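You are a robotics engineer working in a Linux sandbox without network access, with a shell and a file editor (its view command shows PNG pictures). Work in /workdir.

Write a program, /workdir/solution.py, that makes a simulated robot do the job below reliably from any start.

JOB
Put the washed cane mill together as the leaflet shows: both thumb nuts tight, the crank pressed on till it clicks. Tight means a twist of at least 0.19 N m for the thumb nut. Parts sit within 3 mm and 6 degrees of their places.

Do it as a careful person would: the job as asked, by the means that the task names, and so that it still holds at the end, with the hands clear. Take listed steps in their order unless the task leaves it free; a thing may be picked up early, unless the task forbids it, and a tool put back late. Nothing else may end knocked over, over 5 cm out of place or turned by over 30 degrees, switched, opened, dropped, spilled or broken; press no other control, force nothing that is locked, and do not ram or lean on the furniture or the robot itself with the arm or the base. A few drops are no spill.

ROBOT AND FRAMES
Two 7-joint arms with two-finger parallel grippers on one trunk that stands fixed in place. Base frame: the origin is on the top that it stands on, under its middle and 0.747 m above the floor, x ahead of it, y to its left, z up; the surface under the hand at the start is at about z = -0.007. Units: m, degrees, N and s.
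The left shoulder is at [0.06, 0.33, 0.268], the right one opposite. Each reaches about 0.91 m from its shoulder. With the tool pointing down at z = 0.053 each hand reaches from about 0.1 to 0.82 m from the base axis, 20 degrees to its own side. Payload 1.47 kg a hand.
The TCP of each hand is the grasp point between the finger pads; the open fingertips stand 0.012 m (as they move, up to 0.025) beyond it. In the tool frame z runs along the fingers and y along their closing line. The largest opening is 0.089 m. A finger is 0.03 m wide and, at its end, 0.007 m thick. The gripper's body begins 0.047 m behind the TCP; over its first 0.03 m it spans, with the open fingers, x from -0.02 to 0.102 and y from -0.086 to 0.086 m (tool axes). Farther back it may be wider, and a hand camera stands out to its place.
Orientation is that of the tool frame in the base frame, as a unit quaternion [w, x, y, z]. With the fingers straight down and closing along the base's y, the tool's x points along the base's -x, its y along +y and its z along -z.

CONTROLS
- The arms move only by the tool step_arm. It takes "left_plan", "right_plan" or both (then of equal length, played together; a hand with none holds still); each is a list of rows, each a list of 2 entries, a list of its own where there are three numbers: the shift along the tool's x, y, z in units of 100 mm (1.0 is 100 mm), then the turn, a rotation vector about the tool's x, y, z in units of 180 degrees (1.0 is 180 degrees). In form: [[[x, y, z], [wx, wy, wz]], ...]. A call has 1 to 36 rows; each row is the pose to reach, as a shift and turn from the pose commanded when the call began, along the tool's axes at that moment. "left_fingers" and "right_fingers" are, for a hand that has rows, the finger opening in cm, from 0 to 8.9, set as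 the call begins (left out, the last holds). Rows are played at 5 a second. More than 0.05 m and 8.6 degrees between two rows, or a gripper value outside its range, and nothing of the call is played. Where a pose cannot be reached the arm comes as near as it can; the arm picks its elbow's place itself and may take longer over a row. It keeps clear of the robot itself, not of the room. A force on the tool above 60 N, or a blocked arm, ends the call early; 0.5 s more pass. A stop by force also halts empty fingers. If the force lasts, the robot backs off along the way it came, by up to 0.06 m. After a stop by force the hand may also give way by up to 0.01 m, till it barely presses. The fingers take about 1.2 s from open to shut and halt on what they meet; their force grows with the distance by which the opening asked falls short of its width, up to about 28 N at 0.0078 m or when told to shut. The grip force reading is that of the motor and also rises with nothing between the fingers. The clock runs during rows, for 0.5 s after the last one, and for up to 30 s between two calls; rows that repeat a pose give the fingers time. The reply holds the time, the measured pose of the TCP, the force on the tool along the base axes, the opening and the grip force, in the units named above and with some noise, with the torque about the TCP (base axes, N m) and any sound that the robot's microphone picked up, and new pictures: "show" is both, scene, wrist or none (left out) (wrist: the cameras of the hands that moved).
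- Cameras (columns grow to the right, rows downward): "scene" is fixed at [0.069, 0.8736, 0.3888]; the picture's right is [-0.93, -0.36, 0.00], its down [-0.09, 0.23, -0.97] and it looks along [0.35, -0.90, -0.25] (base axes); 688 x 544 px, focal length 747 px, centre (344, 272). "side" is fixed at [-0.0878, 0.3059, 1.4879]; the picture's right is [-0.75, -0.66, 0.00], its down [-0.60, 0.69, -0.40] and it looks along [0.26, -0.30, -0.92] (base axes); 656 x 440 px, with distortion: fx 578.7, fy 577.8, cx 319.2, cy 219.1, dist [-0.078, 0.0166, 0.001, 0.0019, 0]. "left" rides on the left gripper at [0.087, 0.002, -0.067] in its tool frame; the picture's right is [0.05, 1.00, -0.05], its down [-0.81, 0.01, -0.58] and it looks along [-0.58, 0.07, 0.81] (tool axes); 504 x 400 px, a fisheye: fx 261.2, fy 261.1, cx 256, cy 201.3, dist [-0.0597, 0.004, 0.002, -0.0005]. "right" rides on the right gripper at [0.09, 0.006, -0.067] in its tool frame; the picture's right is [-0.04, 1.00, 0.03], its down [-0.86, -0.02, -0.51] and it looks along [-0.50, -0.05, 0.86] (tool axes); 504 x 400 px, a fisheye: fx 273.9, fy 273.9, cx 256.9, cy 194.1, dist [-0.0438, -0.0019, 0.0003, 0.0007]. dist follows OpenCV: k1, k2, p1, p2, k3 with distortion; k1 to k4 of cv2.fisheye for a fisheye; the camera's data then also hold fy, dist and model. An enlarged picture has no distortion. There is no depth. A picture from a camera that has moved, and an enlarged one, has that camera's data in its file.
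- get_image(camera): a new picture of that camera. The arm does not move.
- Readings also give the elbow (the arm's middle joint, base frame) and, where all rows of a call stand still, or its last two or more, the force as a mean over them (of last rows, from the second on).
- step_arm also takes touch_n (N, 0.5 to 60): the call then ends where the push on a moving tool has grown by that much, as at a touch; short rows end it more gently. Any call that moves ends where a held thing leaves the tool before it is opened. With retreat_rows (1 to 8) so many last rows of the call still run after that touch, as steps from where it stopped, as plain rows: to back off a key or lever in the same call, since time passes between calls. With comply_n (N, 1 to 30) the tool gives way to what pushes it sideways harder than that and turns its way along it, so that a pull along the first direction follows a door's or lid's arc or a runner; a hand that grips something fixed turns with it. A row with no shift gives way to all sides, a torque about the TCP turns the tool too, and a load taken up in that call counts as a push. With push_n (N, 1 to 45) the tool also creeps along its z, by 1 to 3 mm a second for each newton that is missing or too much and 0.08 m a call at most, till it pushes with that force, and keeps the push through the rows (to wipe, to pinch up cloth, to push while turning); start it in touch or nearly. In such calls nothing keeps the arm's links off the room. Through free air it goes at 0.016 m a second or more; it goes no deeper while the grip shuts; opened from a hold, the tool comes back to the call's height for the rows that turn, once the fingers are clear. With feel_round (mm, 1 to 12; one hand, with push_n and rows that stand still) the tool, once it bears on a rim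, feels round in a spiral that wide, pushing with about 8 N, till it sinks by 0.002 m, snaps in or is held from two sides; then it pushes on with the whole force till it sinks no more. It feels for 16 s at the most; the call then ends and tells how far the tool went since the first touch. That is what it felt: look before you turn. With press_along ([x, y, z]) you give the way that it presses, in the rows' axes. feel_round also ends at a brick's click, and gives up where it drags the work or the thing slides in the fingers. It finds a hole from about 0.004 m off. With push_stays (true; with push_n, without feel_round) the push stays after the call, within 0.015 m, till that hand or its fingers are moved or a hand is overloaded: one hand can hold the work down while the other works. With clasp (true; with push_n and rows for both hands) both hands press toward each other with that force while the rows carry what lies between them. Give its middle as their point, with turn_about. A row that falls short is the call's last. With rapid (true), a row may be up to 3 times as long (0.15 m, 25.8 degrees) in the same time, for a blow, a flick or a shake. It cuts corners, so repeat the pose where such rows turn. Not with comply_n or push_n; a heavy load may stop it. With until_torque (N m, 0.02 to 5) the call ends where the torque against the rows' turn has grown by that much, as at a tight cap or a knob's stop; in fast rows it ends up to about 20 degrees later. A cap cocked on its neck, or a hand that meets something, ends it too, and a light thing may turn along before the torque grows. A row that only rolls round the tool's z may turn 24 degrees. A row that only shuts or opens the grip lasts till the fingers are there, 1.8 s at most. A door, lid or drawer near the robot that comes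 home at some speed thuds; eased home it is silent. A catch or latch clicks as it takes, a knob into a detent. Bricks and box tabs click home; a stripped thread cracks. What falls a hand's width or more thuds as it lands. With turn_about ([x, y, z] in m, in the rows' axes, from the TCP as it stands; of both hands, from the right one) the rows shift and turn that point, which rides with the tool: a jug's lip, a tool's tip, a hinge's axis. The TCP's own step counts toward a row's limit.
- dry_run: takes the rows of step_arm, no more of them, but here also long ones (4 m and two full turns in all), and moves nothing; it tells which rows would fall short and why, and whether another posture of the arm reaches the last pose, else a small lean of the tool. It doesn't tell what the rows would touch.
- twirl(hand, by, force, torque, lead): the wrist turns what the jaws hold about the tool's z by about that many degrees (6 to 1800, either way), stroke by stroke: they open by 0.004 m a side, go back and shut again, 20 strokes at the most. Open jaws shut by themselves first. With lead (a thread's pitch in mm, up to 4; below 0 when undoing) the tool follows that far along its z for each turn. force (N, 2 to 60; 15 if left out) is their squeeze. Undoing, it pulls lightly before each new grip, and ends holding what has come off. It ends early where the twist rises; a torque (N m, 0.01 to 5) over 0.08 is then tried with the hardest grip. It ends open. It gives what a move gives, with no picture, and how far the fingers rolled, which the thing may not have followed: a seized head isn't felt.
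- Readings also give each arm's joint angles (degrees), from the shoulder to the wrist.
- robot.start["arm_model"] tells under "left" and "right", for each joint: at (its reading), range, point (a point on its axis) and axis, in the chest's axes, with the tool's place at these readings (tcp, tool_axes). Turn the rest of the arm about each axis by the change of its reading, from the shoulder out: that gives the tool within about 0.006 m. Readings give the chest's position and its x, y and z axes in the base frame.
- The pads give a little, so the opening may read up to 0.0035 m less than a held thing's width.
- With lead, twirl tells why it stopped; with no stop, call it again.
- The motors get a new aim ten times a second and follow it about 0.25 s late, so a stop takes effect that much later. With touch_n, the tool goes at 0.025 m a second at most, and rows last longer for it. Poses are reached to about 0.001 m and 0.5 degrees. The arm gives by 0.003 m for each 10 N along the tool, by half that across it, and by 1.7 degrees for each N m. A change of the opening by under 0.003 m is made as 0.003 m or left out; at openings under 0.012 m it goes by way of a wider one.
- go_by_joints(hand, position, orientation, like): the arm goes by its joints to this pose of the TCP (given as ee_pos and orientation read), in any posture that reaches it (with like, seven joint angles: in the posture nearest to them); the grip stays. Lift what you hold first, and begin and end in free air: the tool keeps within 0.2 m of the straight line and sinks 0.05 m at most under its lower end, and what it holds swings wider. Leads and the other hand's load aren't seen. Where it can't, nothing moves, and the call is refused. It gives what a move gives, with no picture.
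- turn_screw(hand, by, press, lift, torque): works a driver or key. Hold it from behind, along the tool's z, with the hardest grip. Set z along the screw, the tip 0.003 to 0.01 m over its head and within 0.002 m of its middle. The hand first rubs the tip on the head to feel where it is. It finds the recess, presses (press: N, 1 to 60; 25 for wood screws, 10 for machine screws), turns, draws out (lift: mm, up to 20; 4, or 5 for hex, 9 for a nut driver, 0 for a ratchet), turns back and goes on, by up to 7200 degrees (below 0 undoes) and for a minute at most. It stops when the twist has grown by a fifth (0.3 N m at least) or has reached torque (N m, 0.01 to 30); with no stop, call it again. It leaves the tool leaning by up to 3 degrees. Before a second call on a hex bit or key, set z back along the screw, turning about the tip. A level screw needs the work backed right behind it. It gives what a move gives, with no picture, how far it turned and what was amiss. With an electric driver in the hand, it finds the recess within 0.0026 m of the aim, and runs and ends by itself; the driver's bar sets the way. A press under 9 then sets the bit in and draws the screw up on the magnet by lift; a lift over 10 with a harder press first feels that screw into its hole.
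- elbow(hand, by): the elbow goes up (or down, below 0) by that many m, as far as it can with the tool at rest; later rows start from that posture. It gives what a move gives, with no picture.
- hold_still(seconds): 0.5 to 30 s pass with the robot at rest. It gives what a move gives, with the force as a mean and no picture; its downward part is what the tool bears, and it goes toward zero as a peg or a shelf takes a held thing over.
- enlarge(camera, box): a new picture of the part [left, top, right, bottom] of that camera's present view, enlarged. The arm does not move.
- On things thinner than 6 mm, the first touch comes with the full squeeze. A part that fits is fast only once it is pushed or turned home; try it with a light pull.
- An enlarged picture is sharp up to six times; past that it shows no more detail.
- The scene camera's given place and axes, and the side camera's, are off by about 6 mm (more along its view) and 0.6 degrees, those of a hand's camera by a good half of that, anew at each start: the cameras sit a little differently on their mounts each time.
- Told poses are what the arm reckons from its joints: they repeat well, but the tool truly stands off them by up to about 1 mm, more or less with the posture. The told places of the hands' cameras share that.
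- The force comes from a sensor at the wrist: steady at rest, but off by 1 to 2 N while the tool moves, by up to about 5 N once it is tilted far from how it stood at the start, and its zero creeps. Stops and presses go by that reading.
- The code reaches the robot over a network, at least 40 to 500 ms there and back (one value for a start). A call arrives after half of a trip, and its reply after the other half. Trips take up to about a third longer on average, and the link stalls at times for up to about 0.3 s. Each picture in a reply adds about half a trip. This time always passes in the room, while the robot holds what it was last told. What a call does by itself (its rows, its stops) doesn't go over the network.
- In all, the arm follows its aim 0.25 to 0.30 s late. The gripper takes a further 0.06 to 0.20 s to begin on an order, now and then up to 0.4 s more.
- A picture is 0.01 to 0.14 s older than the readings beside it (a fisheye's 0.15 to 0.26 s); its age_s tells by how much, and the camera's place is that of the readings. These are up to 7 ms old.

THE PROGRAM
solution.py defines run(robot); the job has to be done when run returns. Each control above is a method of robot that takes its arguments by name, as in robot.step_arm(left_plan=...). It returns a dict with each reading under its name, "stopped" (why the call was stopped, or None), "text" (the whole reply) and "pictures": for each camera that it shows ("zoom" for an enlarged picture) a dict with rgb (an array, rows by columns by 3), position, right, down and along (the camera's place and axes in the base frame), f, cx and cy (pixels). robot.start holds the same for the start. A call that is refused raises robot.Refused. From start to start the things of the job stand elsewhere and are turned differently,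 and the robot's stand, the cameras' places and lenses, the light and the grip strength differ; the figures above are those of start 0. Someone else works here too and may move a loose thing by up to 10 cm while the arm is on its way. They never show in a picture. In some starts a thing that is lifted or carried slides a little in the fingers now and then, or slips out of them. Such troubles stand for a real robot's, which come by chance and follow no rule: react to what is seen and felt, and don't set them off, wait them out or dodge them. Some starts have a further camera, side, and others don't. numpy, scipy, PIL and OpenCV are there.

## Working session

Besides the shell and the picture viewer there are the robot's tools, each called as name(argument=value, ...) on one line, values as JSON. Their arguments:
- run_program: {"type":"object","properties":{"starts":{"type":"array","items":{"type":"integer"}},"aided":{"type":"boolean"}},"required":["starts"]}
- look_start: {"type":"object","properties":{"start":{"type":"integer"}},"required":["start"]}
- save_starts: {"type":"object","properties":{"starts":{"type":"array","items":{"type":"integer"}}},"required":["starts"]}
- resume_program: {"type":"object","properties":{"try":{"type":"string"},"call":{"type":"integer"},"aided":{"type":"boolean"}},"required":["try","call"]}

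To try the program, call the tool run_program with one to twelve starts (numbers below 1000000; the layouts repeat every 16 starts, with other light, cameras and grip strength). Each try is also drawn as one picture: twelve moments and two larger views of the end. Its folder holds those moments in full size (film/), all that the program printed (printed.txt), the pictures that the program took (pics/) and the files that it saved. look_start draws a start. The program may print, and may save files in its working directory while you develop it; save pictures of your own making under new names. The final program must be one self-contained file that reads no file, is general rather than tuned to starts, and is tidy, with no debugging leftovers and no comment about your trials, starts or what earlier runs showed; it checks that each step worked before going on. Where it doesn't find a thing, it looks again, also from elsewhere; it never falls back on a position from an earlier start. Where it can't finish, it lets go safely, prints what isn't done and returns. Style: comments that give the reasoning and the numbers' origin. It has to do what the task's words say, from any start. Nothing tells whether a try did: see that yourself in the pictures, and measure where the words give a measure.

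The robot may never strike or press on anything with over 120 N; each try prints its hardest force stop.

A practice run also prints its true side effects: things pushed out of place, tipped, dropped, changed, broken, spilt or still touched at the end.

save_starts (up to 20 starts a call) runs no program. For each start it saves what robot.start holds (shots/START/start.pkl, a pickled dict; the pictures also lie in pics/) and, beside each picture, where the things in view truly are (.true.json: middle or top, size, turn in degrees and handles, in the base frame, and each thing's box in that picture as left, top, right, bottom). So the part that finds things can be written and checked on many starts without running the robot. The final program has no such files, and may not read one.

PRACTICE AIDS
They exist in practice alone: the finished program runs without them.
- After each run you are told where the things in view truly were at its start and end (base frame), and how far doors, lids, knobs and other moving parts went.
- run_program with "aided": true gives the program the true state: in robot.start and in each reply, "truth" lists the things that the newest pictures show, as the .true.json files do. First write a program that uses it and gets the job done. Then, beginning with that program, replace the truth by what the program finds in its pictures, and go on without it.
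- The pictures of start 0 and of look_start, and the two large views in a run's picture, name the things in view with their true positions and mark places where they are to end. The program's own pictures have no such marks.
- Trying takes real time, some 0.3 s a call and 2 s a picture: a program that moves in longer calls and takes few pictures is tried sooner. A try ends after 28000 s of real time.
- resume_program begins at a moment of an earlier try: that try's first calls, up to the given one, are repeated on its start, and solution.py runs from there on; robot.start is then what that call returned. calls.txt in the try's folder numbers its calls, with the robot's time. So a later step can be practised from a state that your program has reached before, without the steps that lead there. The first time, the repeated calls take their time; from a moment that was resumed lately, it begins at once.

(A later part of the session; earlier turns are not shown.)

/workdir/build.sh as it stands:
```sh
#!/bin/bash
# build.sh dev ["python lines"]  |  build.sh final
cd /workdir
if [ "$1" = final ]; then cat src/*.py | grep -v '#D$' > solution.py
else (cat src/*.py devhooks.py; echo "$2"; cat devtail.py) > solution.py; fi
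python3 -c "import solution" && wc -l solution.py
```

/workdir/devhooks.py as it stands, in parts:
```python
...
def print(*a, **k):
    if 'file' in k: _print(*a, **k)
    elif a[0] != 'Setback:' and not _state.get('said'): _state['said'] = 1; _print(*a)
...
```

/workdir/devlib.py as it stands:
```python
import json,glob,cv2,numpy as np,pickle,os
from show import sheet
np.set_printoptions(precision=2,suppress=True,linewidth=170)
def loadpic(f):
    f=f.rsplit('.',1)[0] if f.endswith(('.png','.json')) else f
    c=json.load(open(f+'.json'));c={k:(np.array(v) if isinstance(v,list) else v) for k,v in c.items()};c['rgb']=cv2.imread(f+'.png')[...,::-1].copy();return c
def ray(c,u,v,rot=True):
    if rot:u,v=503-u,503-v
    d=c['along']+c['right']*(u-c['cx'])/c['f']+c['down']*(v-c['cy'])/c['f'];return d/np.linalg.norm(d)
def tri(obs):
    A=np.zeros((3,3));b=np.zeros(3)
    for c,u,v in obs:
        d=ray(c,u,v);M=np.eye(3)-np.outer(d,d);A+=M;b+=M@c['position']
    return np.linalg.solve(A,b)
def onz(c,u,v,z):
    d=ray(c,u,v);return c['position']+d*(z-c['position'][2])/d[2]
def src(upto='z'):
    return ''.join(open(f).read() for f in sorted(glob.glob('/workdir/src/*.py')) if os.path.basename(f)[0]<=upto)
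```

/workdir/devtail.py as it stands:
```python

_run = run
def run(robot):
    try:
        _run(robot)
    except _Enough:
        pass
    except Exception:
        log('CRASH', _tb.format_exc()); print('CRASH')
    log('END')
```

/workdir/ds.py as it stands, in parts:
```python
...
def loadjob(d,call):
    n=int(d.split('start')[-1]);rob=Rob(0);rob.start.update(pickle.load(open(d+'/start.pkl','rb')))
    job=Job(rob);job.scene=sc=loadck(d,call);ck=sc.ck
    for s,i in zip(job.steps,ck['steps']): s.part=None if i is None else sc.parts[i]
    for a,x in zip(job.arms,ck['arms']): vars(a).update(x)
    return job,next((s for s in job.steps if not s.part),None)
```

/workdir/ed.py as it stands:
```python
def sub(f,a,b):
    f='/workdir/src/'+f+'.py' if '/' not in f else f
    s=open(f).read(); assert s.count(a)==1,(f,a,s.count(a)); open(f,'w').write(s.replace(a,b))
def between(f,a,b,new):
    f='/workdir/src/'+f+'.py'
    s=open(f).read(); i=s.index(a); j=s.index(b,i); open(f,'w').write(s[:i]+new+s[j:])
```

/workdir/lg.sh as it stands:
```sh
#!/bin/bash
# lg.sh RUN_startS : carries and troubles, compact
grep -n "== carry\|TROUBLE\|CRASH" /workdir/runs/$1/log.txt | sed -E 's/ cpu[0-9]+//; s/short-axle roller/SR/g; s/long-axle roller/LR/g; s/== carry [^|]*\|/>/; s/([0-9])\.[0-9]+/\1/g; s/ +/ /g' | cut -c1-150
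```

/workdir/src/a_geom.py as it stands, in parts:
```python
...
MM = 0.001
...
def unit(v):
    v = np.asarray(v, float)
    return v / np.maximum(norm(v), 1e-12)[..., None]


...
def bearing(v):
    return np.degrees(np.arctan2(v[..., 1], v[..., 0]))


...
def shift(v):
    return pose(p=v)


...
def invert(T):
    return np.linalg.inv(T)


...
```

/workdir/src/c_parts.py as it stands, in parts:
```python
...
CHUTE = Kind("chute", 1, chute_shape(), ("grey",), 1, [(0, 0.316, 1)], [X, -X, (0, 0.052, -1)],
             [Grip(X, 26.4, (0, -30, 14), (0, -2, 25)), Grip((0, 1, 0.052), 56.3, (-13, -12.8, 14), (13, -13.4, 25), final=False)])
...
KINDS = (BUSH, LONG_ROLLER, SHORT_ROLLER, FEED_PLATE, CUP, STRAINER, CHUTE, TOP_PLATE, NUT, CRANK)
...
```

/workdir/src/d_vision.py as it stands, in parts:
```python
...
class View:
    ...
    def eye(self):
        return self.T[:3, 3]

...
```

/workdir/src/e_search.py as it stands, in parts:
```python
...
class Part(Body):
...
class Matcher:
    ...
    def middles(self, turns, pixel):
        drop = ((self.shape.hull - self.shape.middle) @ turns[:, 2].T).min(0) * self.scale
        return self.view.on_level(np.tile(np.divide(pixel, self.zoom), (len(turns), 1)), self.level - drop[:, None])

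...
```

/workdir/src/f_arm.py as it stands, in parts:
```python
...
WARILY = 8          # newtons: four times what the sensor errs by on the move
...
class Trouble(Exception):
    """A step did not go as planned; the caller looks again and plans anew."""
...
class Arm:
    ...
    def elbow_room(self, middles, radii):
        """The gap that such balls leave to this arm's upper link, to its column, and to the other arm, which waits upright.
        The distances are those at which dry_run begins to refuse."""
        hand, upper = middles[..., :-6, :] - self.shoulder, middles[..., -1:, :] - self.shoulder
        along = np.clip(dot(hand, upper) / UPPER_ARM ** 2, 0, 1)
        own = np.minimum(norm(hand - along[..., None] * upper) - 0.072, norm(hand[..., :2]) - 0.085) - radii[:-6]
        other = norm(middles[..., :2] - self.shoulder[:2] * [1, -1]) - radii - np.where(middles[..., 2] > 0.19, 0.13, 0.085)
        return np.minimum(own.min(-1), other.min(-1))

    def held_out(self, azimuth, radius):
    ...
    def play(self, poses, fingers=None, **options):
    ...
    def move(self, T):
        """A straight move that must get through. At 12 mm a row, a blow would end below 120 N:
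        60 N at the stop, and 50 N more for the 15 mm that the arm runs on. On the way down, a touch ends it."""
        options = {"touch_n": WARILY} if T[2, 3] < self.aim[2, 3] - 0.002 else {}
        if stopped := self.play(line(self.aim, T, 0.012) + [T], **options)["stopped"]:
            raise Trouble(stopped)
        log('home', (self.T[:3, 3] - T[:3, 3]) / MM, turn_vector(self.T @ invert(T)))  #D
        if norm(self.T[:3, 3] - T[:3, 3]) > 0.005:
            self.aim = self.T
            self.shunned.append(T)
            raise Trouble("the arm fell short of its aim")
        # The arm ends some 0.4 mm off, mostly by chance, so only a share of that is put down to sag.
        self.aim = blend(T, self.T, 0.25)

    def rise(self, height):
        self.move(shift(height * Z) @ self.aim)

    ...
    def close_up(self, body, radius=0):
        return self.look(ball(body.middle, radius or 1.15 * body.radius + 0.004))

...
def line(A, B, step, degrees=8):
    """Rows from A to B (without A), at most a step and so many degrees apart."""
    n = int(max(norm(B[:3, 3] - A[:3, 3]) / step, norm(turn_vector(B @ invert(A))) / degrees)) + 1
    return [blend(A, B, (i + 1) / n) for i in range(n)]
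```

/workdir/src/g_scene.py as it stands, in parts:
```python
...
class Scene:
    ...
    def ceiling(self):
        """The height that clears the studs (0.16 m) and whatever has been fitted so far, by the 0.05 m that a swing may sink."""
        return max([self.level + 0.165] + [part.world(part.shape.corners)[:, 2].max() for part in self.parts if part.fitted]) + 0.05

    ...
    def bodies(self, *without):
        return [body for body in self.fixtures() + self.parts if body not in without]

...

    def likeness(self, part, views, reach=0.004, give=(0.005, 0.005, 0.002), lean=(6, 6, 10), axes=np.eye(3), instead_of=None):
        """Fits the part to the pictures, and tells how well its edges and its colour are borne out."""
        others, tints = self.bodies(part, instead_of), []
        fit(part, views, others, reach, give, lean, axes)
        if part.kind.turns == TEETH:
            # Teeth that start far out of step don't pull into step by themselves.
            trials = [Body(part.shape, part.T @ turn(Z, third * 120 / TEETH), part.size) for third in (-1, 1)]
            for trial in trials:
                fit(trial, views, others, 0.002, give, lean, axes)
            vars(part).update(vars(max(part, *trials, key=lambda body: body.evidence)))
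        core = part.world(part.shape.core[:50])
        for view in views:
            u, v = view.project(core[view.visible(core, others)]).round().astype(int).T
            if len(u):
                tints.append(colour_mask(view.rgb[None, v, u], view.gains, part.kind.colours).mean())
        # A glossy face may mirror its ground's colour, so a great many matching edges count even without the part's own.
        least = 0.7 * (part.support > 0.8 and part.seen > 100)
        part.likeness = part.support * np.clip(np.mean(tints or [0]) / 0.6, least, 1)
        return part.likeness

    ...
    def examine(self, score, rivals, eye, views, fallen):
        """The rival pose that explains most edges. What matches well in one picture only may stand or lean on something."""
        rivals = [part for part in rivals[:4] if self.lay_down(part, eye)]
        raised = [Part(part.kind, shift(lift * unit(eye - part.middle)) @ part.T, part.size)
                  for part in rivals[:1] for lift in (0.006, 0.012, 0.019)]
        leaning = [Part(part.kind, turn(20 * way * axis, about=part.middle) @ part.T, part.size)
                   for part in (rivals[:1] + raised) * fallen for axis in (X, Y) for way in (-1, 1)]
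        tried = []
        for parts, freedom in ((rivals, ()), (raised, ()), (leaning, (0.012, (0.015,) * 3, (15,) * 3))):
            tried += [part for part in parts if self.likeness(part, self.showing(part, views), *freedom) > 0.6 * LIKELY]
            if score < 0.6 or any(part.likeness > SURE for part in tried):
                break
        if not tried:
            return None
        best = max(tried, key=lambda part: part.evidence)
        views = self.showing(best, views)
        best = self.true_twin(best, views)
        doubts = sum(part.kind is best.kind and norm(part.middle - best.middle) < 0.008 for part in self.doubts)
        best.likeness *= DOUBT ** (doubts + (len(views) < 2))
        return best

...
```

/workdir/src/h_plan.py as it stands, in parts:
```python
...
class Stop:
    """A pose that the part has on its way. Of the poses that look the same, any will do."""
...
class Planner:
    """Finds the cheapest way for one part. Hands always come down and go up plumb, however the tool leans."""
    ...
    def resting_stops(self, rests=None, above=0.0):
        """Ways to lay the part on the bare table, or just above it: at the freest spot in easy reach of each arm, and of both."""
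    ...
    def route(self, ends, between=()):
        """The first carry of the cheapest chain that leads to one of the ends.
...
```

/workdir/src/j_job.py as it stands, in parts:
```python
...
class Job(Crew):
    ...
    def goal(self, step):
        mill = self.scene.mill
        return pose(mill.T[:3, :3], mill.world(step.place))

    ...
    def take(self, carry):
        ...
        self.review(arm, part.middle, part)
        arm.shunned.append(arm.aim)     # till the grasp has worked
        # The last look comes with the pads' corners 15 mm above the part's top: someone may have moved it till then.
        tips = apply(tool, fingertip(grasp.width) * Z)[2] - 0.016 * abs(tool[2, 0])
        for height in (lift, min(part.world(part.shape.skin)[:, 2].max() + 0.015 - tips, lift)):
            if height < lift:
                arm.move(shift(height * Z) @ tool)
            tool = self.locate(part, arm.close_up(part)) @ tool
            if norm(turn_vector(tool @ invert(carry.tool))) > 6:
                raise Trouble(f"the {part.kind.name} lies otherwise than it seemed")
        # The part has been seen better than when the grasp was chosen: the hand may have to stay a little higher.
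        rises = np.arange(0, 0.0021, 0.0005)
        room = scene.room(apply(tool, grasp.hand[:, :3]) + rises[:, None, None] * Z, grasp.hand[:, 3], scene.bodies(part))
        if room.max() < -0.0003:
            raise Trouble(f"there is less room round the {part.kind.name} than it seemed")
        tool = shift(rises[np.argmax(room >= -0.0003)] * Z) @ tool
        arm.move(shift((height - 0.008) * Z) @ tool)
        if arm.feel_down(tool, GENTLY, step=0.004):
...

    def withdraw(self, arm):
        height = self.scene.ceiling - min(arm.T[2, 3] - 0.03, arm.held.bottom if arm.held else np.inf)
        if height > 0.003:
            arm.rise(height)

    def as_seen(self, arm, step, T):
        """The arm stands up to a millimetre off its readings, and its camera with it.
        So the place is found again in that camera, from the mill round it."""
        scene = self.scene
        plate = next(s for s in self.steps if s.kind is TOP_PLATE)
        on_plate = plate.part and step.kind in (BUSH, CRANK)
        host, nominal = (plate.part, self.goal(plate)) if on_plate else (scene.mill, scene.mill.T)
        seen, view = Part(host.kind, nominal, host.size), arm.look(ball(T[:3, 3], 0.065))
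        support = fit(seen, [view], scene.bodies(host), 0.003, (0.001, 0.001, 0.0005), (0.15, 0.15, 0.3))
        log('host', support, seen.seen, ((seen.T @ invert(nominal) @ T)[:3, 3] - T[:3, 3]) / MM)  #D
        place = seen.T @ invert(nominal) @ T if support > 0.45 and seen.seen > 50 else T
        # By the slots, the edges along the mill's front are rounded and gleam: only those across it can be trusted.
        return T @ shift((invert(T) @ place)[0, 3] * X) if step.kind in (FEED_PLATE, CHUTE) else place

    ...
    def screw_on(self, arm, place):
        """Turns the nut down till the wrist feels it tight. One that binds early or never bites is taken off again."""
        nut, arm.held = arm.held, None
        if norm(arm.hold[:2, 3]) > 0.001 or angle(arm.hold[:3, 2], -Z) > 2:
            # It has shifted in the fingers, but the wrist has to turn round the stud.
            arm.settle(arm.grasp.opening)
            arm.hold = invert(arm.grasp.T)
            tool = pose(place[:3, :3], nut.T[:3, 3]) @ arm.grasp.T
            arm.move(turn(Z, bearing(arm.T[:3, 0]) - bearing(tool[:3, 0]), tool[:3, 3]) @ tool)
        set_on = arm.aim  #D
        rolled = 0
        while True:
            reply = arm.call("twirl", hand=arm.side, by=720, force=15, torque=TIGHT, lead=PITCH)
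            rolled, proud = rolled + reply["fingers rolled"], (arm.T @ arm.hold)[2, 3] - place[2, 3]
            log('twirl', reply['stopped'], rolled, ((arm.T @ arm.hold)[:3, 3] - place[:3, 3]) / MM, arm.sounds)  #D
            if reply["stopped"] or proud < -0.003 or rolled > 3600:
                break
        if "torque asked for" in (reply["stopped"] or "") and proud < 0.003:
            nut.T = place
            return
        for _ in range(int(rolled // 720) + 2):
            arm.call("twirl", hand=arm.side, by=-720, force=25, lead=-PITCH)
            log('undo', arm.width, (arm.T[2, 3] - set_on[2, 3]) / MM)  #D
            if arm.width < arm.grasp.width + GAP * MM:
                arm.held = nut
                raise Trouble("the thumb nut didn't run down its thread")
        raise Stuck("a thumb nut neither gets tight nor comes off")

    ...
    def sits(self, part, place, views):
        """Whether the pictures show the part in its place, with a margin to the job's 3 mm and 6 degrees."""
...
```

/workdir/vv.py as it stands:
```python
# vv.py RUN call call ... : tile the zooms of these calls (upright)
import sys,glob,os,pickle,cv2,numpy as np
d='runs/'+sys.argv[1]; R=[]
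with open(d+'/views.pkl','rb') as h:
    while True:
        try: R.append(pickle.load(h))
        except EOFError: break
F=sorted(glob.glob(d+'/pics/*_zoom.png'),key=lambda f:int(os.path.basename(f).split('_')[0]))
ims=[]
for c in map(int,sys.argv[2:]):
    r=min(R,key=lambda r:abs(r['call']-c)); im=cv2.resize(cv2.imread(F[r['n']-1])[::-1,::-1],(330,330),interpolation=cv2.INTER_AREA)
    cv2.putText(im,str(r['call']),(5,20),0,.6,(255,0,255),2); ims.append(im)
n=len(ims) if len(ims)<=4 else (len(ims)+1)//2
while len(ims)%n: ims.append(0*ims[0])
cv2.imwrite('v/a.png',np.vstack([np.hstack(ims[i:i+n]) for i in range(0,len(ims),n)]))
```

```bash
cd /workdir && export OPENBLAS_NUM_THREADS=1 && awk '/c81[0-9] /{f=1} /c90[0-9] /{f=0} f' runs/039_start35/log.txt | grep "locate\|carry\|found" | sed -E 's/ cpu[0-9]+//; s/^\[[0-9]+s //; s/ +/ /g; s/== carry [^|]*\|/>/' | cut -c1-120; for s in 28 37 39; do grep -B3 -A1 "chute lies" runs/039_start$s/log.txt | grep "locate\|carry" | sed -E 's/ cpu[0-9]+//; s/^\[[0-9]+s //; s/ +/ /g; s/== carry [^|]*\|/>/' | cut -c1-120; done; python3 vv.py 039_start35 823 829 837 871 880 890 201 210; sed -n '/^class Part/,/^def /p' src/e_search.py | head -60
```

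```text
c818] > thumb nut [ 107.97 -148.01 2.51] left cost 6.36 w 28.2 lean 0.0 0.08 final
c823] locate thumb nut 0.73 103 [-0.46 0.01 0.17] tilt 13.31 z -1.77
c823] > thumb nut [ 107.51 -148. 2.68] left cost 7.31 w 28.2 lean 13.31 0.08 final
c829] locate thumb nut 0.75 117 [ 0.55 0.54 -0.09] tilt 6.57 z -1.05
c829] > thumb nut [ 108.06 -147.46 2.58] left cost 6.34 w 28.2 lean 6.57 0.08 final
c835] locate thumb nut 0.66 118 [-0.36 -0.15 -0.03] tilt 5.58 z -0.94
c837] locate thumb nut 0.74 113 [ 0.62 -0.15 -0.13] tilt 1.63 z -0.54
c838] > thumb nut [ 108.32 -147.76 2.42] right cost -10.92 w 28.2 lean 15.0 15.0 [ 0.17 -0.18 -0.01]
c864] found thumb nut 0.78 [ 158.51 -182.25 -0.4 ] tilt 17.69
c864] > thumb nut [ 158.51 -182.25 -0.4 ] right cost 6.64 w 28.2 lean 17.69 0.08 final
c871] locate thumb nut 0.66 106 [-3.43 0.13 -0.26] tilt 12.9 z -5.07
c871] > thumb nut [ 155.08 -182.12 -0.67] left cost 8.55 w 28.2 lean 12.9 0.08 final
c880] locate thumb nut 0.65 106 [-0.11 0.63 -0. ] tilt 16.86 z -5.49
c880] > thumb nut [ 154.97 -181.49 -0.67] right cost 5.85 w 28.2 lean 16.86 0.08 final
c890] locate thumb nut 0.73 105 [ 2.43 0.25 -0. ] tilt 6.56 z -4.3
c890] > thumb nut [ 157.4 -181.23 -0.67] right cost -9.39 w 28.2 lean 30.0 30.0 [ 0.1 -0.15 -0.01]
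c912] found thumb nut 0.66 [ 109.95 -147.96 3.64] tilt 0.0
c912] > thumb nut [ 109.95 -147.96 3.64] right cost -8.6 w 28.2 lean 15.0 15.0 [ 0.04 -0.15 -0. ]
c936] found thumb nut 0.78 [ 50.43 -148.76 2.06] tilt 0.0
c953] locate thumb nut 0.79 336 [ 0.62 -0.11 -0.07] tilt 1.06 z -0.89
c953] > thumb nut [ 51.05 -148.86 1.99] right cost 12.24 w 28.2 lean 15.0 15.0 [ 0.48 0.02 -0. ]
c961] locate thumb nut 0.74 118 [-0.02 -1.03 -0.69] tilt 1.76 z -1.68
c963] locate thumb nut 0.65 120 [ 0.6 -0.52 0.24] tilt 0.25 z -1.22
c980] > thumb nut [480.64 20.37 2.74] left cost 5.22 w 28.2 lean 0.11 0.08 final
c987] locate thumb nut 0.6 106 [ 0.96 1.29 -0.39] tilt 1.95 z -0.65
c989] locate thumb nut 0.64 112 [-0.56 -0.36 -0.57] tilt 1.6 z -1.17
c1025] locate crank 0.92 928 [-0.32 0.02 0.1 ] tilt 89.48 z -1.22
c1025] > crank [157.56 -37.09 5.11] left cost 15.53 w 18.9 lean 29.53 60.11 [ 0.46 0.08 -0. ]
c1029] locate crank 0.84 317 [-0.1 -0.36 -0.14] tilt 89.64 z -1.32
c1031] locate crank 0.87 315 [ 0.06 -1.9 0.18] tilt 90.37 z -1.05
c1048] > crank [500.2 39.12 21.67] left cost 5.96 w 15.1 lean 10.58 14.92 final
c1052] locate crank 0.69 243 [ 1.4 1.31 -0.55] tilt 3.92 z -1.03
c1054] locate crank 0.76 225 [-0.17 -0.46 -0.95] tilt 4.2 z -1.84
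c454] locate chute 0.92 226 [ 0.59 -1.31 0.47] tilt 11.9 z -0.61
c456] locate chute 0.85 177 [ 1.07 -1.12 0.37] tilt 10.19 z 0.2
c468] locate chute 0.82 245 [-2.05 -0.21 -0.02] tilt 16.1 z -0.13
c470] locate chute 0.82 170 [-0.9 0.12 -1.43] tilt 19.05 z -1.11
c470] locate chute 0.91 234 [ 0.06 -0.93 0.93] tilt 17.34 z 6.41
c472] locate chute 0.89 197 [-0.03 -0.62 -0.87] tilt 17.62 z 5.97
class Part(Body):
    def __init__(self, kind, T, size):
        super().__init__(kind.shape, T, size)
        self.kind, self.fitted, self.likeness = kind, False, 1.0
        self.certain = False    # whether it has been told from its twin, from near by and all round

    @property
    def bottom(self):
        return self.world(self.shape.hull)[:, 2].min()

    @property
    def tippy(self):
        return self.middle[2] > self.bottom + 0.032

    @property
    def attitude(self):
        return pose(self.T[:3, :3])

    def twin(self):
        """What is easily taken for this part: a roller with the other axle, or the part itself the other way round."""
        if self.kind is CHUTE:
            return Part(CHUTE, turn(Z, 180, self.middle) @ self.T, self.size)
        if self.kind.turns == TEETH:
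            return Part(LONG_ROLLER if self.kind is SHORT_ROLLER else SHORT_ROLLER, self.T, self.size)
        if not self.kind.turns or self.kind is FEED_PLATE:
            return Part(self.kind, turn(self.T[:3, 0], 180, self.middle) @ self.T, self.size)
        return None

    def square_up(self):
        """A part that stands upright to within what the cameras err by does so exactly."""
        if self.T[2, 2] > 0 and np.ptp(self.world(self.shape.skin * [1, 1, 0])[:, 2]) < 0.0026:
            self.T = swing(self.T[:3, 2], Z, self.middle) @ self.T

    def overlaps(self, other):
        apart = norm(self.middle - other.middle)
        return apart < 0.012 or apart < self.radius + other.radius and any(
            np.mean(a.distance(b.world(b.shape.core)) < 0) > 0.08 for a, b in ((self, other), (other, self)))

    def turned_from(self, T):
        """Degrees between this pose and T, not counting turns that leave the part looking the same."""
        lean = angle(self.T[:3, 2], T[:3, 2])
        if not self.kind.turns or lean > 90:
            return lean
        spin = turn_vector(invert(T) @ swing(self.T[:3, 2], T[:3, 2]) @ self.T)[2]
        return np.hypot(lean, wrap(spin, 360 / self.kind.turns))


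def colour_gains(views):
```

View /workdir/v/a.png

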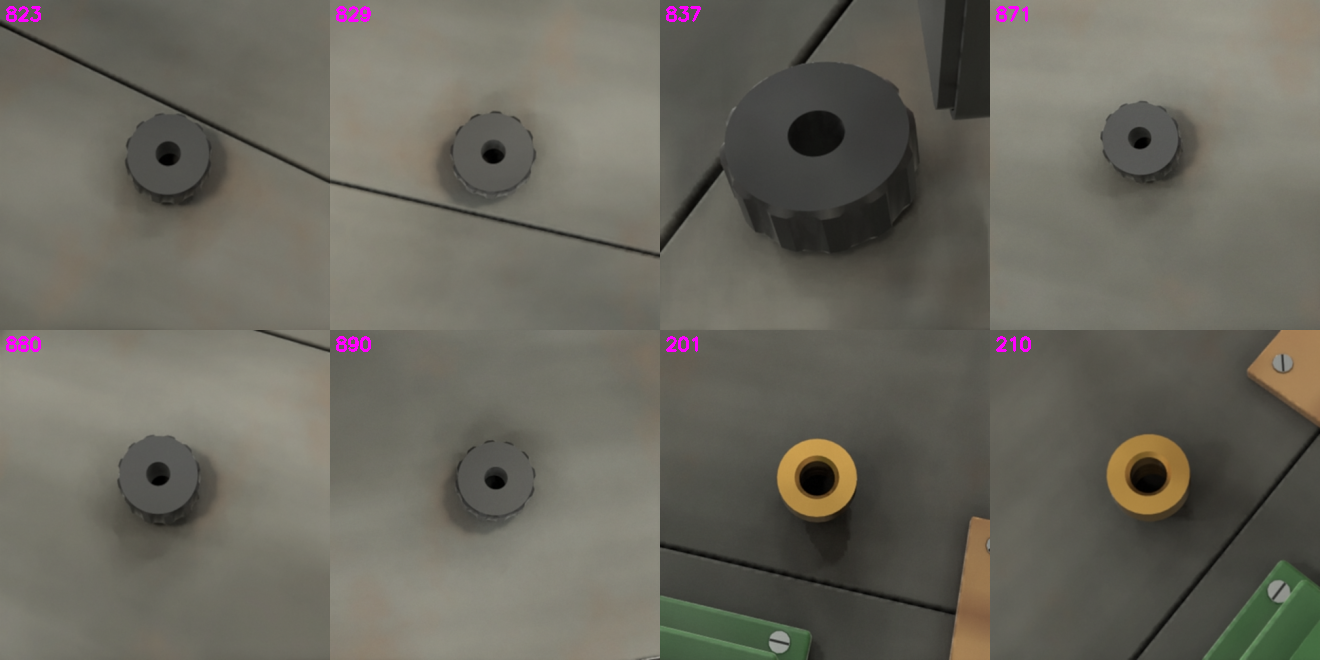

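```bash
cd /workdir && export OPENBLAS_NUM_THREADS=1 && grep -n "^class .*(\(Exception\|Trouble\))" -A3 src/*.py | grep -v '^--$' | cut -c1-150 | head -20; cat > e1.py <<'E'
from ed import *
sub('g_scene','''give=(0.005, 0.005, 0.002), lean=(6, 6, 10), axes''','''give=(0.005, 0.005, 0.002), lean=None, axes''')
sub('g_scene','''        others, tints = self.bodies(part, instead_of), []
''','''        others, tints = self.bodies(part, instead_of), []
        # Seen from above, a small round part hardly shows a lean; but on its small foot it can't have one.
        lean = lean or ((0.5, 0.5, 10) if part.radius < 0.02 and abs(part.T[2, 2]) > 0.999 else (6, 6, 10))
''')
sub('g_scene','''        best = max(tried, key=lambda part: part.evidence)
        views = self''','''        # A pose with more freedom always fits a little better, so it has to win clearly.
        best = max(tried, key=lambda part: part.evidence - 0.3 * part.seen * (part in leaning))
        views = self''')
sub('e_search','''from near by and all round
''','''from near by and all round
        self.leeway = 6         # by how many degrees it may lie off the pose that its grasp was planned for
''')
sub('j_job','''invert(carry.tool))) > 6:
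''','''invert(carry.tool))) > part.leeway:
                part.leeway += 4
''')
sub('f_arm','''np.where(middles[..., 2] > 0.19, 0.13, 0.085)''','''np.where(middles[..., 2] > 0.19, 0.145, 0.085)''')
sub('f_arm','''raise Trouble("the arm fell short of its aim")''','''raise Barred("the arm fell short of its aim")''')
between('j_job','''    def withdraw(self''','''    def as_seen(self''','''    def withdraw(self, arm):
        """Goes up to the ceiling. Where the robot's own body bars that, the hand edges toward the middle of its reach."""
        for _ in range(5):
            height = self.scene.ceiling - min(arm.T[2, 3] - 0.03, arm.held.bottom if arm.held else np.inf)
            with contextlib.suppress(Barred):
                return arm.rise(height) if height > 0.003 else None
            inward = unit(np.r_[(0.38, arm.shoulder[1] / 2) - arm.T[:2, 3], 0])
            arm.play(line(arm.aim, shift(0.015 * inward) @ arm.aim, 0.005), touch_n=WARILY)
        raise Trouble("the hand can't be lifted clear")

''')
E
python3 e1.py; python3 - <<'E'
from ds import *
print({k.name:round(Part(k,np.eye(4),1.05).radius,4) for k in KINDS})
E
awk '/c9[6-9][0-9] /{f=1} /c100[0-9] /{f=0} f' runs/039_start37/log.txt | grep -v "home\|locate" | sed -E 's/ cpu[0-9]+//; s/^\[[0-9]+s //; s/ +/ /g; s/== carry [^|]*\|/>/' | cut -c1-200 | tail -19
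```

```text
src/f_arm.py:18:class Trouble(Exception):
src/f_arm.py-19-    """A step did not go as planned; the caller looks again and plans anew."""
src/f_arm.py-20-
src/f_arm.py-21-
src/f_arm.py:22:class Refusal(Trouble):
src/f_arm.py-23-    """A move could not be begun: the robot stands as before."""
src/f_arm.py-24-
src/f_arm.py-25-
src/f_arm.py:26:class Stuck(Exception):
src/f_arm.py-27-    """Going on would take force."""
src/f_arm.py-28-
src/f_arm.py-29-
src/f_arm.py:30:class Lost(Trouble):
src/f_arm.py-31-    """A part is no longer where it was thought to be."""
src/f_arm.py-32-
src/f_arm.py-33-    def __init__(self, part, how):
{'bush': np.float64(0.0171), 'long-axle roller': np.float64(0.0721), 'short-axle roller': np.float64(0.0593), 'feed plate': np.float64(0.0443), 'cup': np.float64(0.0303), 'strainer': np.float64(0.0289), 'chute': np.float64(0.0349), 'top plate': np.float64(0.129), 'thumb nut': np.float64(0.0162), 'crank': np.float64(0.0723)}
c965] > thumb nut [180.27 39.86 -1.44] right cost 5.2 w 28.2 lean 0.06 0.03 final
c974] closed 29.6 for 29.46 [ 0. -0.9 0.8]
c976] hold 0.88 73 [0.34 0.01 0.09] [ 0.02 0.57 -0. ]
c979] hold 0.9 73 [ 0.03 -0.02 0.01] [-0.05 0.07 0. ]
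c983] hold 0.9 73 [ 0.07 0.01 -0.05] [ 0.01 0.04 -0. ]
c984] host 0.78 47 [-0.14 0.22 -0.1 ]
c985] try (0, 0)
c986] in -2.71 [-0.23 -0.04 -0.6 ]
c987] hold 0.86 73 [-0.27 0.01 0.32] [ 0.04 0.25 -0. ]
c988] twirl None 720.0 [-0.85 -0.16 5.58] 
c989] twirl None 1440.0 [-0.82 -0.01 4.48] 
c990] twirl None 2160.0 [-0.58 0.78 3.59] 
c991] twirl the twist at the wrist rose to the torque asked for 2293.0 [0.1 0.24 3.38] 
c992] undo 0.04 -2.1
c993] undo 0.04 0.3
c994] undo 0.04 2.8
c995] undo 0.03 9.7
c995] TROUBLE the thumb nut didn't run down its thread
c999] hold 0.63 73 [1.53 0.01 1.77] [-0.65 1.12 0.09]
```

```bash
cd /workdir && export OPENBLAS_NUM_THREADS=1 && grep -h "twirl the" runs/03[5-9]*/log.txt | sed -E 's/.*twirl the twist at the wrist rose to the torque asked for //; s/\[.* ([-0-9.]+) *\].*/\1/; s/\.0 /:/' | tr '\n' ' ' | cut -c1-900; echo; cat > e1.py <<'E'
from ed import *
sub('f_arm','''class Stuck(Exception):''','''class Barred(Trouble):
    """A move ended early, since the arm would have met the robot itself or was out of reach."""


class Stuck(Exception):''')
sub('j_job','''        if "torque asked for" in (reply["stopped"] or "") and proud < 0.003:
            nut.T = place
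            return
''','''        # The hand may fall behind the nut on the way down, so where it ends high, a picture decides.
        nut.T = place
        if "torque asked for" in (reply["stopped"] or "") and (proud < 0.002 or self.sits(nut, place, [arm.close_up(nut)])):
            return
''')
E
python3 e1.py; cat t_all.py; (time timeout 560 python3 t_all.py '[0,1,2,3,4,5,7,8,9,27,12,13,14]' '[(0,0)]') 2>&1 | cut -c1-200 | tail -20
```

```text
2312:-0.94 2318:-1.89 2088:-1.01 2112:-1.77 2388:-1.01 2397:-0.49 2186:-1.89 2145:-1.57 1944:-0.75 1899:-1.96 2200:-1.28 2418:-0.47 2483:-2.15 2402:-0.13 2060:0.6 2222:1.81 1923:-1.98 2115:0.16 2529:-0.84 2406:-0.57 2265:-3.5 2318:-0.79 2388:-1.67 2412:-0.3 2037:-0.34 2053:0.09 1924:3.19 1928:1.7 1900:-0.59 1779:0.93 1796:-2.2 1923:-1.78 2122:0.93 1893:2.42 1909:-1.55 2267:-0.58 2244:-0.03 2213:-1.24 2247:-1.73 2266:-1.22 2293:3.38 2294:2.74 2068:1.9 2059:-0.76 2122:-2.69 2115:0.22 1898:-0.12 1910:-1.45 

from ds import *
RUNS={**{n:f'runs/029_start{n}' for n in(1,2,3,4,7,8,10)},**{n:f'runs/033_start{n}' for n in(0,5,6,9,27,12,13,14,15)}}
Job.locate=lambda *a:None; Job.views_round=lambda *a:None
def one(a):
    n,dx,dy=a
    job,_=loadjob(RUNS[n],None);sc=job.scene;out=[];t00=time.process_time()
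    for p in [sc.mill,*sc.parts]: p.T=shift((dx*MM,dy*MM,0))@p.T
    for st in job.steps:
        if not any(p.kind is st.kind for p in sc.loose()):
            p=Part(st.kind,job.goal(st),sc.mill.size);p.fitted=True;sc.parts.append(p);st.part=p;out.append('missing '+st.kind.name);continue
        d=''
        for i in range(5):
            try: c=job.choose(st)
            except Trouble as e: d+=' FAIL';break
            p=c.planner.part
            d+=f" | {p.kind.name[:5]} {c.arm.side[0]} {c.cost:.1f} t{angle(c.tool[:3,2],-Z):.0f}"
            p.T=c.stop.T
            if c.stop.final: p.fitted=True;st.part=p;break
        if not st.part:
            p=next(p for p in sc.loose() if p.kind is st.kind);p.T=job.goal(st);p.fitted=True;st.part=p;d+=' NOT DONE'
        if i>1 or 'NOT' in d or c.cost>10 or VERB and i: out.append(f"  {st.name[:26]:26}{d}")
    print(a,f'{time.process_time()-t00:.0f}s',*out,sep='\n' if out else ' ',flush=True)
VERB=len(sys.argv)>3
if __name__=='__main__':
    from multiprocessing import Pool
    Pool(2).map(one,[(n,*s) for n in (eval(sys.argv[1]) or RUNS) for s in eval(sys.argv[2])],1)
  bush in the top plate (rig | bush l 12.2 t30
(12, 0, 0)
48s
  bush in the top plate (rig | bush l 11.8 t15
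  crank clicked onto the lon | crank l 18.8 t2 | crank l 14.5 t30 | crank l 6.0 t10
(13, 0, 0)
53s
  bush in the top plate (lef | bush l 12.0 t30
  crank clicked onto the lon | crank l 19.0 t1 | crank l 14.3 t30 | crank l 6.0 t10
(14, 0, 0)
42s
  bush in the top plate (rig | bush l 27.1 t35 | bush r 13.6 t40 | bush l 6.4 t0
(27, 0, 0)
251s
  strainer on the cup        | strai r 10.6 t30
  chute in the small slot    | chute r -14.2 t0 | chute r -16.0 t0 | chute r -16.4 t0 | chute r -17.7 t0 | chute r -20.0 t0 NOT DONE

real	7m0.183s
user	12m46.484s
sys	0m0.715s
```

```bash
cd /workdir && export OPENBLAS_NUM_THREADS=1 && python3 - <<'E'
from ed import *
sub('j_job','or proud < -0.003 or rolled','or proud < -0.005 or rolled')
sub('./t_all.py',"Job.locate=","RUNS.update({27:'runs/036_start27',43:'runs/037_start43',15:'runs/035_start15',1:'runs/039_start33',3:'runs/039_start35',7:'runs/039_start39',8:'runs/039_start40',5:'runs/039_start37',4:'runs/037_start20',6:'runs/037_start22',2:'runs/035_start18'})\nJob.locate=")
sub('./t_all.py',"or c.cost>10 or","or c.cost>14 or")
E
(time timeout 570 python3 t_all.py '[1,2,3,4,5,6,7,8,10,15,27,0]' '[(0,0)]') 2>&1 | cut -c1-150 | tr '\n' ' ' | sed 's/(/\n(/g; s/  */ /g'
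```

```text
(2, 0, 0) 36s crank clicked onto the lon | crank l 19.1 t14 | crank l 14.3 t30 | crank l 6.0 t10 
(1, 0, 0) 37s 
(4, 0, 0) 33s crank clicked onto the lon | crank l 19.1 t2 | crank l 14.3 t30 | crank l 6.1 t5 
(3, 0, 0) 36s 
(5, 0, 0) 32s 
(6, 0, 0) 50s crank clicked onto the lon | crank l 18.9 t2 | crank l 14.3 t30 | crank l 6.0 t10 
(8, 0, 0) 29s 
(7, 0, 0) 49s crank clicked onto the lon | crank l 19.0 t1 | crank l 14.3 t30 | crank l 5.9 t10 
(15, 0, 0) 39s 
(10, 0, 0) 44s crank clicked onto the lon | crank l 18.9 t1 | crank l 14.5 t30 | crank l 6.0 t10 
(0, 0, 0) 35s crank clicked onto the lon | crank r 19.1 t2 | crank r 14.6 t45 | crank l 6.1 t5 
(27, 0, 0) 234s chute in the small slot | chute r -14.2 t0 | chute r -16.0 t0 | chute r -16.4 t0 | chute r -17.7 t0 | chute r -20.0 t0 NOT DONE real	7m8.235s user	10m53.968s sys	0m0.642s 
```

```bash
cd /workdir && export OPENBLAS_NUM_THREADS=1; for r in 036_start27 037_start43; do ./lg.sh $r | grep -i chute | cut -c1-120; done; cat > t_tmp.py <<'E'
from ds import *
np.set_printoptions(precision=3,suppress=True)
for d,call in (('runs/036_start27',None),('runs/037_start43',None)):
    job,_=loadjob(d,call); sc=job.scene
    p=next(p for p in sc.parts if p.kind is CHUTE)
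    print(d,p.middle,'up',p.T[2,:3],'x',p.T[:3,0],'bottom',(p.bottom-sc.level)/MM,p.likeness)
print([r[2,:3] for r in CHUTE.rests],[r[2,:3] for r in CHUTE.falls])
E
python3 t_tmp.py; grep -h "locate chute" runs/036_start27/log.txt runs/037_start43/log.txt | sed -E 's/ cpu[0-9]+//; s/ +/ /g' | cut -c1-100
```

```text
256:[922s c469] > chute [ 396 -762 9] right cost 15 w 26 lean 2 2 [ 0 -0 -0. ]
270:[995s c502] > chute [ 520 -220 9] left cost 11 w 26 lean 17 0 final
235:[825s c458] > chute [ 397 -762 10] right cost 14 w 26 lean 2 2 [ 0 -0 0. ]
249:[896s c493] > chute [ 500 -198 9] left cost 10 w 26 lean 17 0 final
runs/036_start27 [ 0.397 -0.762  0.011] up [0.026 0.3   0.954] x [0.933 0.359 0.026] bottom 1.3972678610424594 0.8377749045735581
runs/037_start43 [ 0.397 -0.762  0.01 ] up [0.043 0.297 0.954] x [0.934 0.356 0.043] bottom 0.27083064710834326 0.8170067684172195
[array([-0.   ,  0.301,  0.954])] [array([1., 0., 0.]), array([-1.,  0.,  0.]), array([ 0.   ,  0.052, -0.999])]
[922s c469] locate chute 0.72 829 [-0.14 -0.18 -1.67] tilt 17.76 z -0.19
[931s c473] locate chute 0.78 164 [-0.18 0.03 0.54] tilt 17.3 z 0.35
[940s c475] locate chute 0.84 170 [-0.49 -0.2 0.26] tilt 17.2 z 0.44
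[995s c502] locate chute 0.73 824 [ 0.49 -1.1 -0.06] tilt 17.7 z -0.21
[1013s c509] locate chute 0.9 201 [ 0.68 -0.1 0.1 ] tilt 18.05 z -0.22
[1023s c511] locate chute 0.68 195 [-0.48 0.64 0.35] tilt 17.64 z 0.35
[825s c458] locate chute 0.71 827 [ 0.06 -0.65 -0.46] tilt 17.72 z -0.02
[833s c462] locate chute 0.81 166 [-0.59 -0.18 0.57] tilt 17.17 z 0.48
[842s c464] locate chute 0.91 171 [-0.12 -0.3 -0.24] tilt 17.25 z 0.32
[896s c493] locate chute 0.74 829 [0.57 1.69 0.03] tilt 17.51 z -0.02
[913s c502] locate chute 0.92 205 [-0.3 -0.81 0.24] tilt 18.05 z 0.06
[923s c504] locate chute 0.74 196 [-0.06 -0.11 -0.46] tilt 18.06 z -0.56
```

```bash
cd /workdir && export OPENBLAS_NUM_THREADS=1 && cat > t_tmp.py <<'E'
from ds import *
np.set_printoptions(precision=3,suppress=True)
for d,call in (('runs/036_start27',469),('runs/037_start43',458)):
    job,step=loadjob(d,call); sc=job.scene
    p=next(p for p in sc.parts if p.kind is CHUTE)
    pl=Planner(job,p); goal=Stop(job.goal(step),1,final=True)
    st=pl.resting_stops(); print(step.name,sc.mill.T[:3,3],bearing(sc.mill.T[:3,0]))
    for i in range(0,len(st),8):
        S=st[i:i+8]
        to=[pl.route([s]).cost for s in S]
        T0=p.T; fr=[]
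        for s in S:
            p.T=s.T; c=Planner(job,p).route([goal]); fr.append('%.0f%s'%(c.cost,c.arm.side[0] if c.arm else ''))
        p.T=T0
        print(S[0].T[:2,3],np.round(to),fr)
E
time python3 t_tmp.py
```

```text
chute in the small slot [ 0.312 -0.218 -0.001] -93.91960356042235
[0.52  0.017] [5. 4. 4. 4. 4. 5. 5. 6.] ['inf', 'inf', 'inf', 'inf', 'inf', 'inf', 'inf', 'inf']
[ 0.5   -0.183] [5. 4. 4. 4. 4. 5. 6. 5.] ['inf', 'inf', 'inf', 'inf', 'inf', 'inf', 'inf', 'inf']
[0.54  0.197] [ 5.  6.  5.  5.  5. inf  5.  6.] ['inf', 'inf', 'inf', 'inf', 'inf', 'inf', 'inf', 'inf']
chute in the small slot [ 0.311 -0.217 -0.   ] -93.90409937783642
[ 0.5   -0.183] [5. 4. 4. 4. 4. 5. 6. 5.] ['inf', 'inf', 'inf', 'inf', 'inf', 'inf', 'inf', 'inf']
[0.54  0.197] [ 5.  6.  5.  5.  5. inf  5.  6.] ['inf', 'inf', 'inf', 'inf', 'inf', 'inf', 'inf', 'inf']
[0.52  0.017] [5. 4. 4. 4. 4. 5. 5. 6.] ['inf', 'inf', 'inf', 'inf', 'inf', 'inf', 'inf', 'inf']
real	1m39.626s
user	1m39.440s
sys	0m0.116s
```

```bash
cd /workdir && export OPENBLAS_NUM_THREADS=1 && python3 - <<'E'
from ed import *
sub('f_arm','''        return np.minimum(own.min(-1), other.min(-1))
''','''        # The other's shoulder isn't round: depending on the side, up to 20 mm less will do.
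        return np.minimum(own.min(-1), np.maximum(other, other / 3).min(-1))
''')
E
cat t_new.py | head -20; time python3 t_new.py "[('036_start27',469),('037_start43',458),('039_start33',575)]" 2>&1 | cut -c1-200
```

```text
from ds import *
np.set_printoptions(precision=1,suppress=True)
import ds
for d,c in eval(sys.argv[1]):
    job,step=loadjob('runs/'+d,c)
    job.views_round=lambda *a:[]
    for hop in range(4):
        t=time.time()
        try: carry=job.choose(step)
        except Trouble as e: print(d,e);break
        if hop==3: break
        p=carry.planner.part
        print(d,p.kind.name,carry.arm.side,round(carry.cost,1),'w',carry.grasp.grip.width,'lean',round(angle(carry.tool[:3,2],-Z)),round(angle((carry.stop.T@carry.grasp.T)[:3,2],-Z)),'tip',apply(carry.grasp.T,fingertip(carry.grasp.width)*Z)/MM,'x',carry.grasp.T[:3,0],'final' if carry.stop.final else carry.stop.T[:3,3]*1000,round(time.time()-t))
        if carry.stop.final: break
        p.T=carry.stop.T
036_start27 chute right 18.4 w 26.4 lean 3 3 tip [  0.  -16.7  20.4] x [ 0.  -1.   0.3] [ 500.  -217.2   -0.2] 6
036_start27 chute left 13.9 w 26.4 lean 18 0 tip [ 0.  -5.7 18.4] x [0. 1. 0.] final 5
037_start43 chute right 17.1 w 26.4 lean 3 3 tip [  0.  -17.8  16. ] x [ 0.  -1.   0.3] [ 500.  -217.1    0.5] 6
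037_start43 chute left 12.7 w 26.4 lean 18 0 tip [ 0.  -5.7 18.3] x [0. 1. 0.] final 5
039_start33 bush left 9.4 w 26.5 lean 15 15 tip [ 5.3  0.  16.4] x [-1.   0.  -0.3] final 3
real	0m26.525s
user	0m25.977s
sys	0m0.185s
```

```bash
cd /workdir && ./build.sh dev
```

```text
2253 solution.py
```

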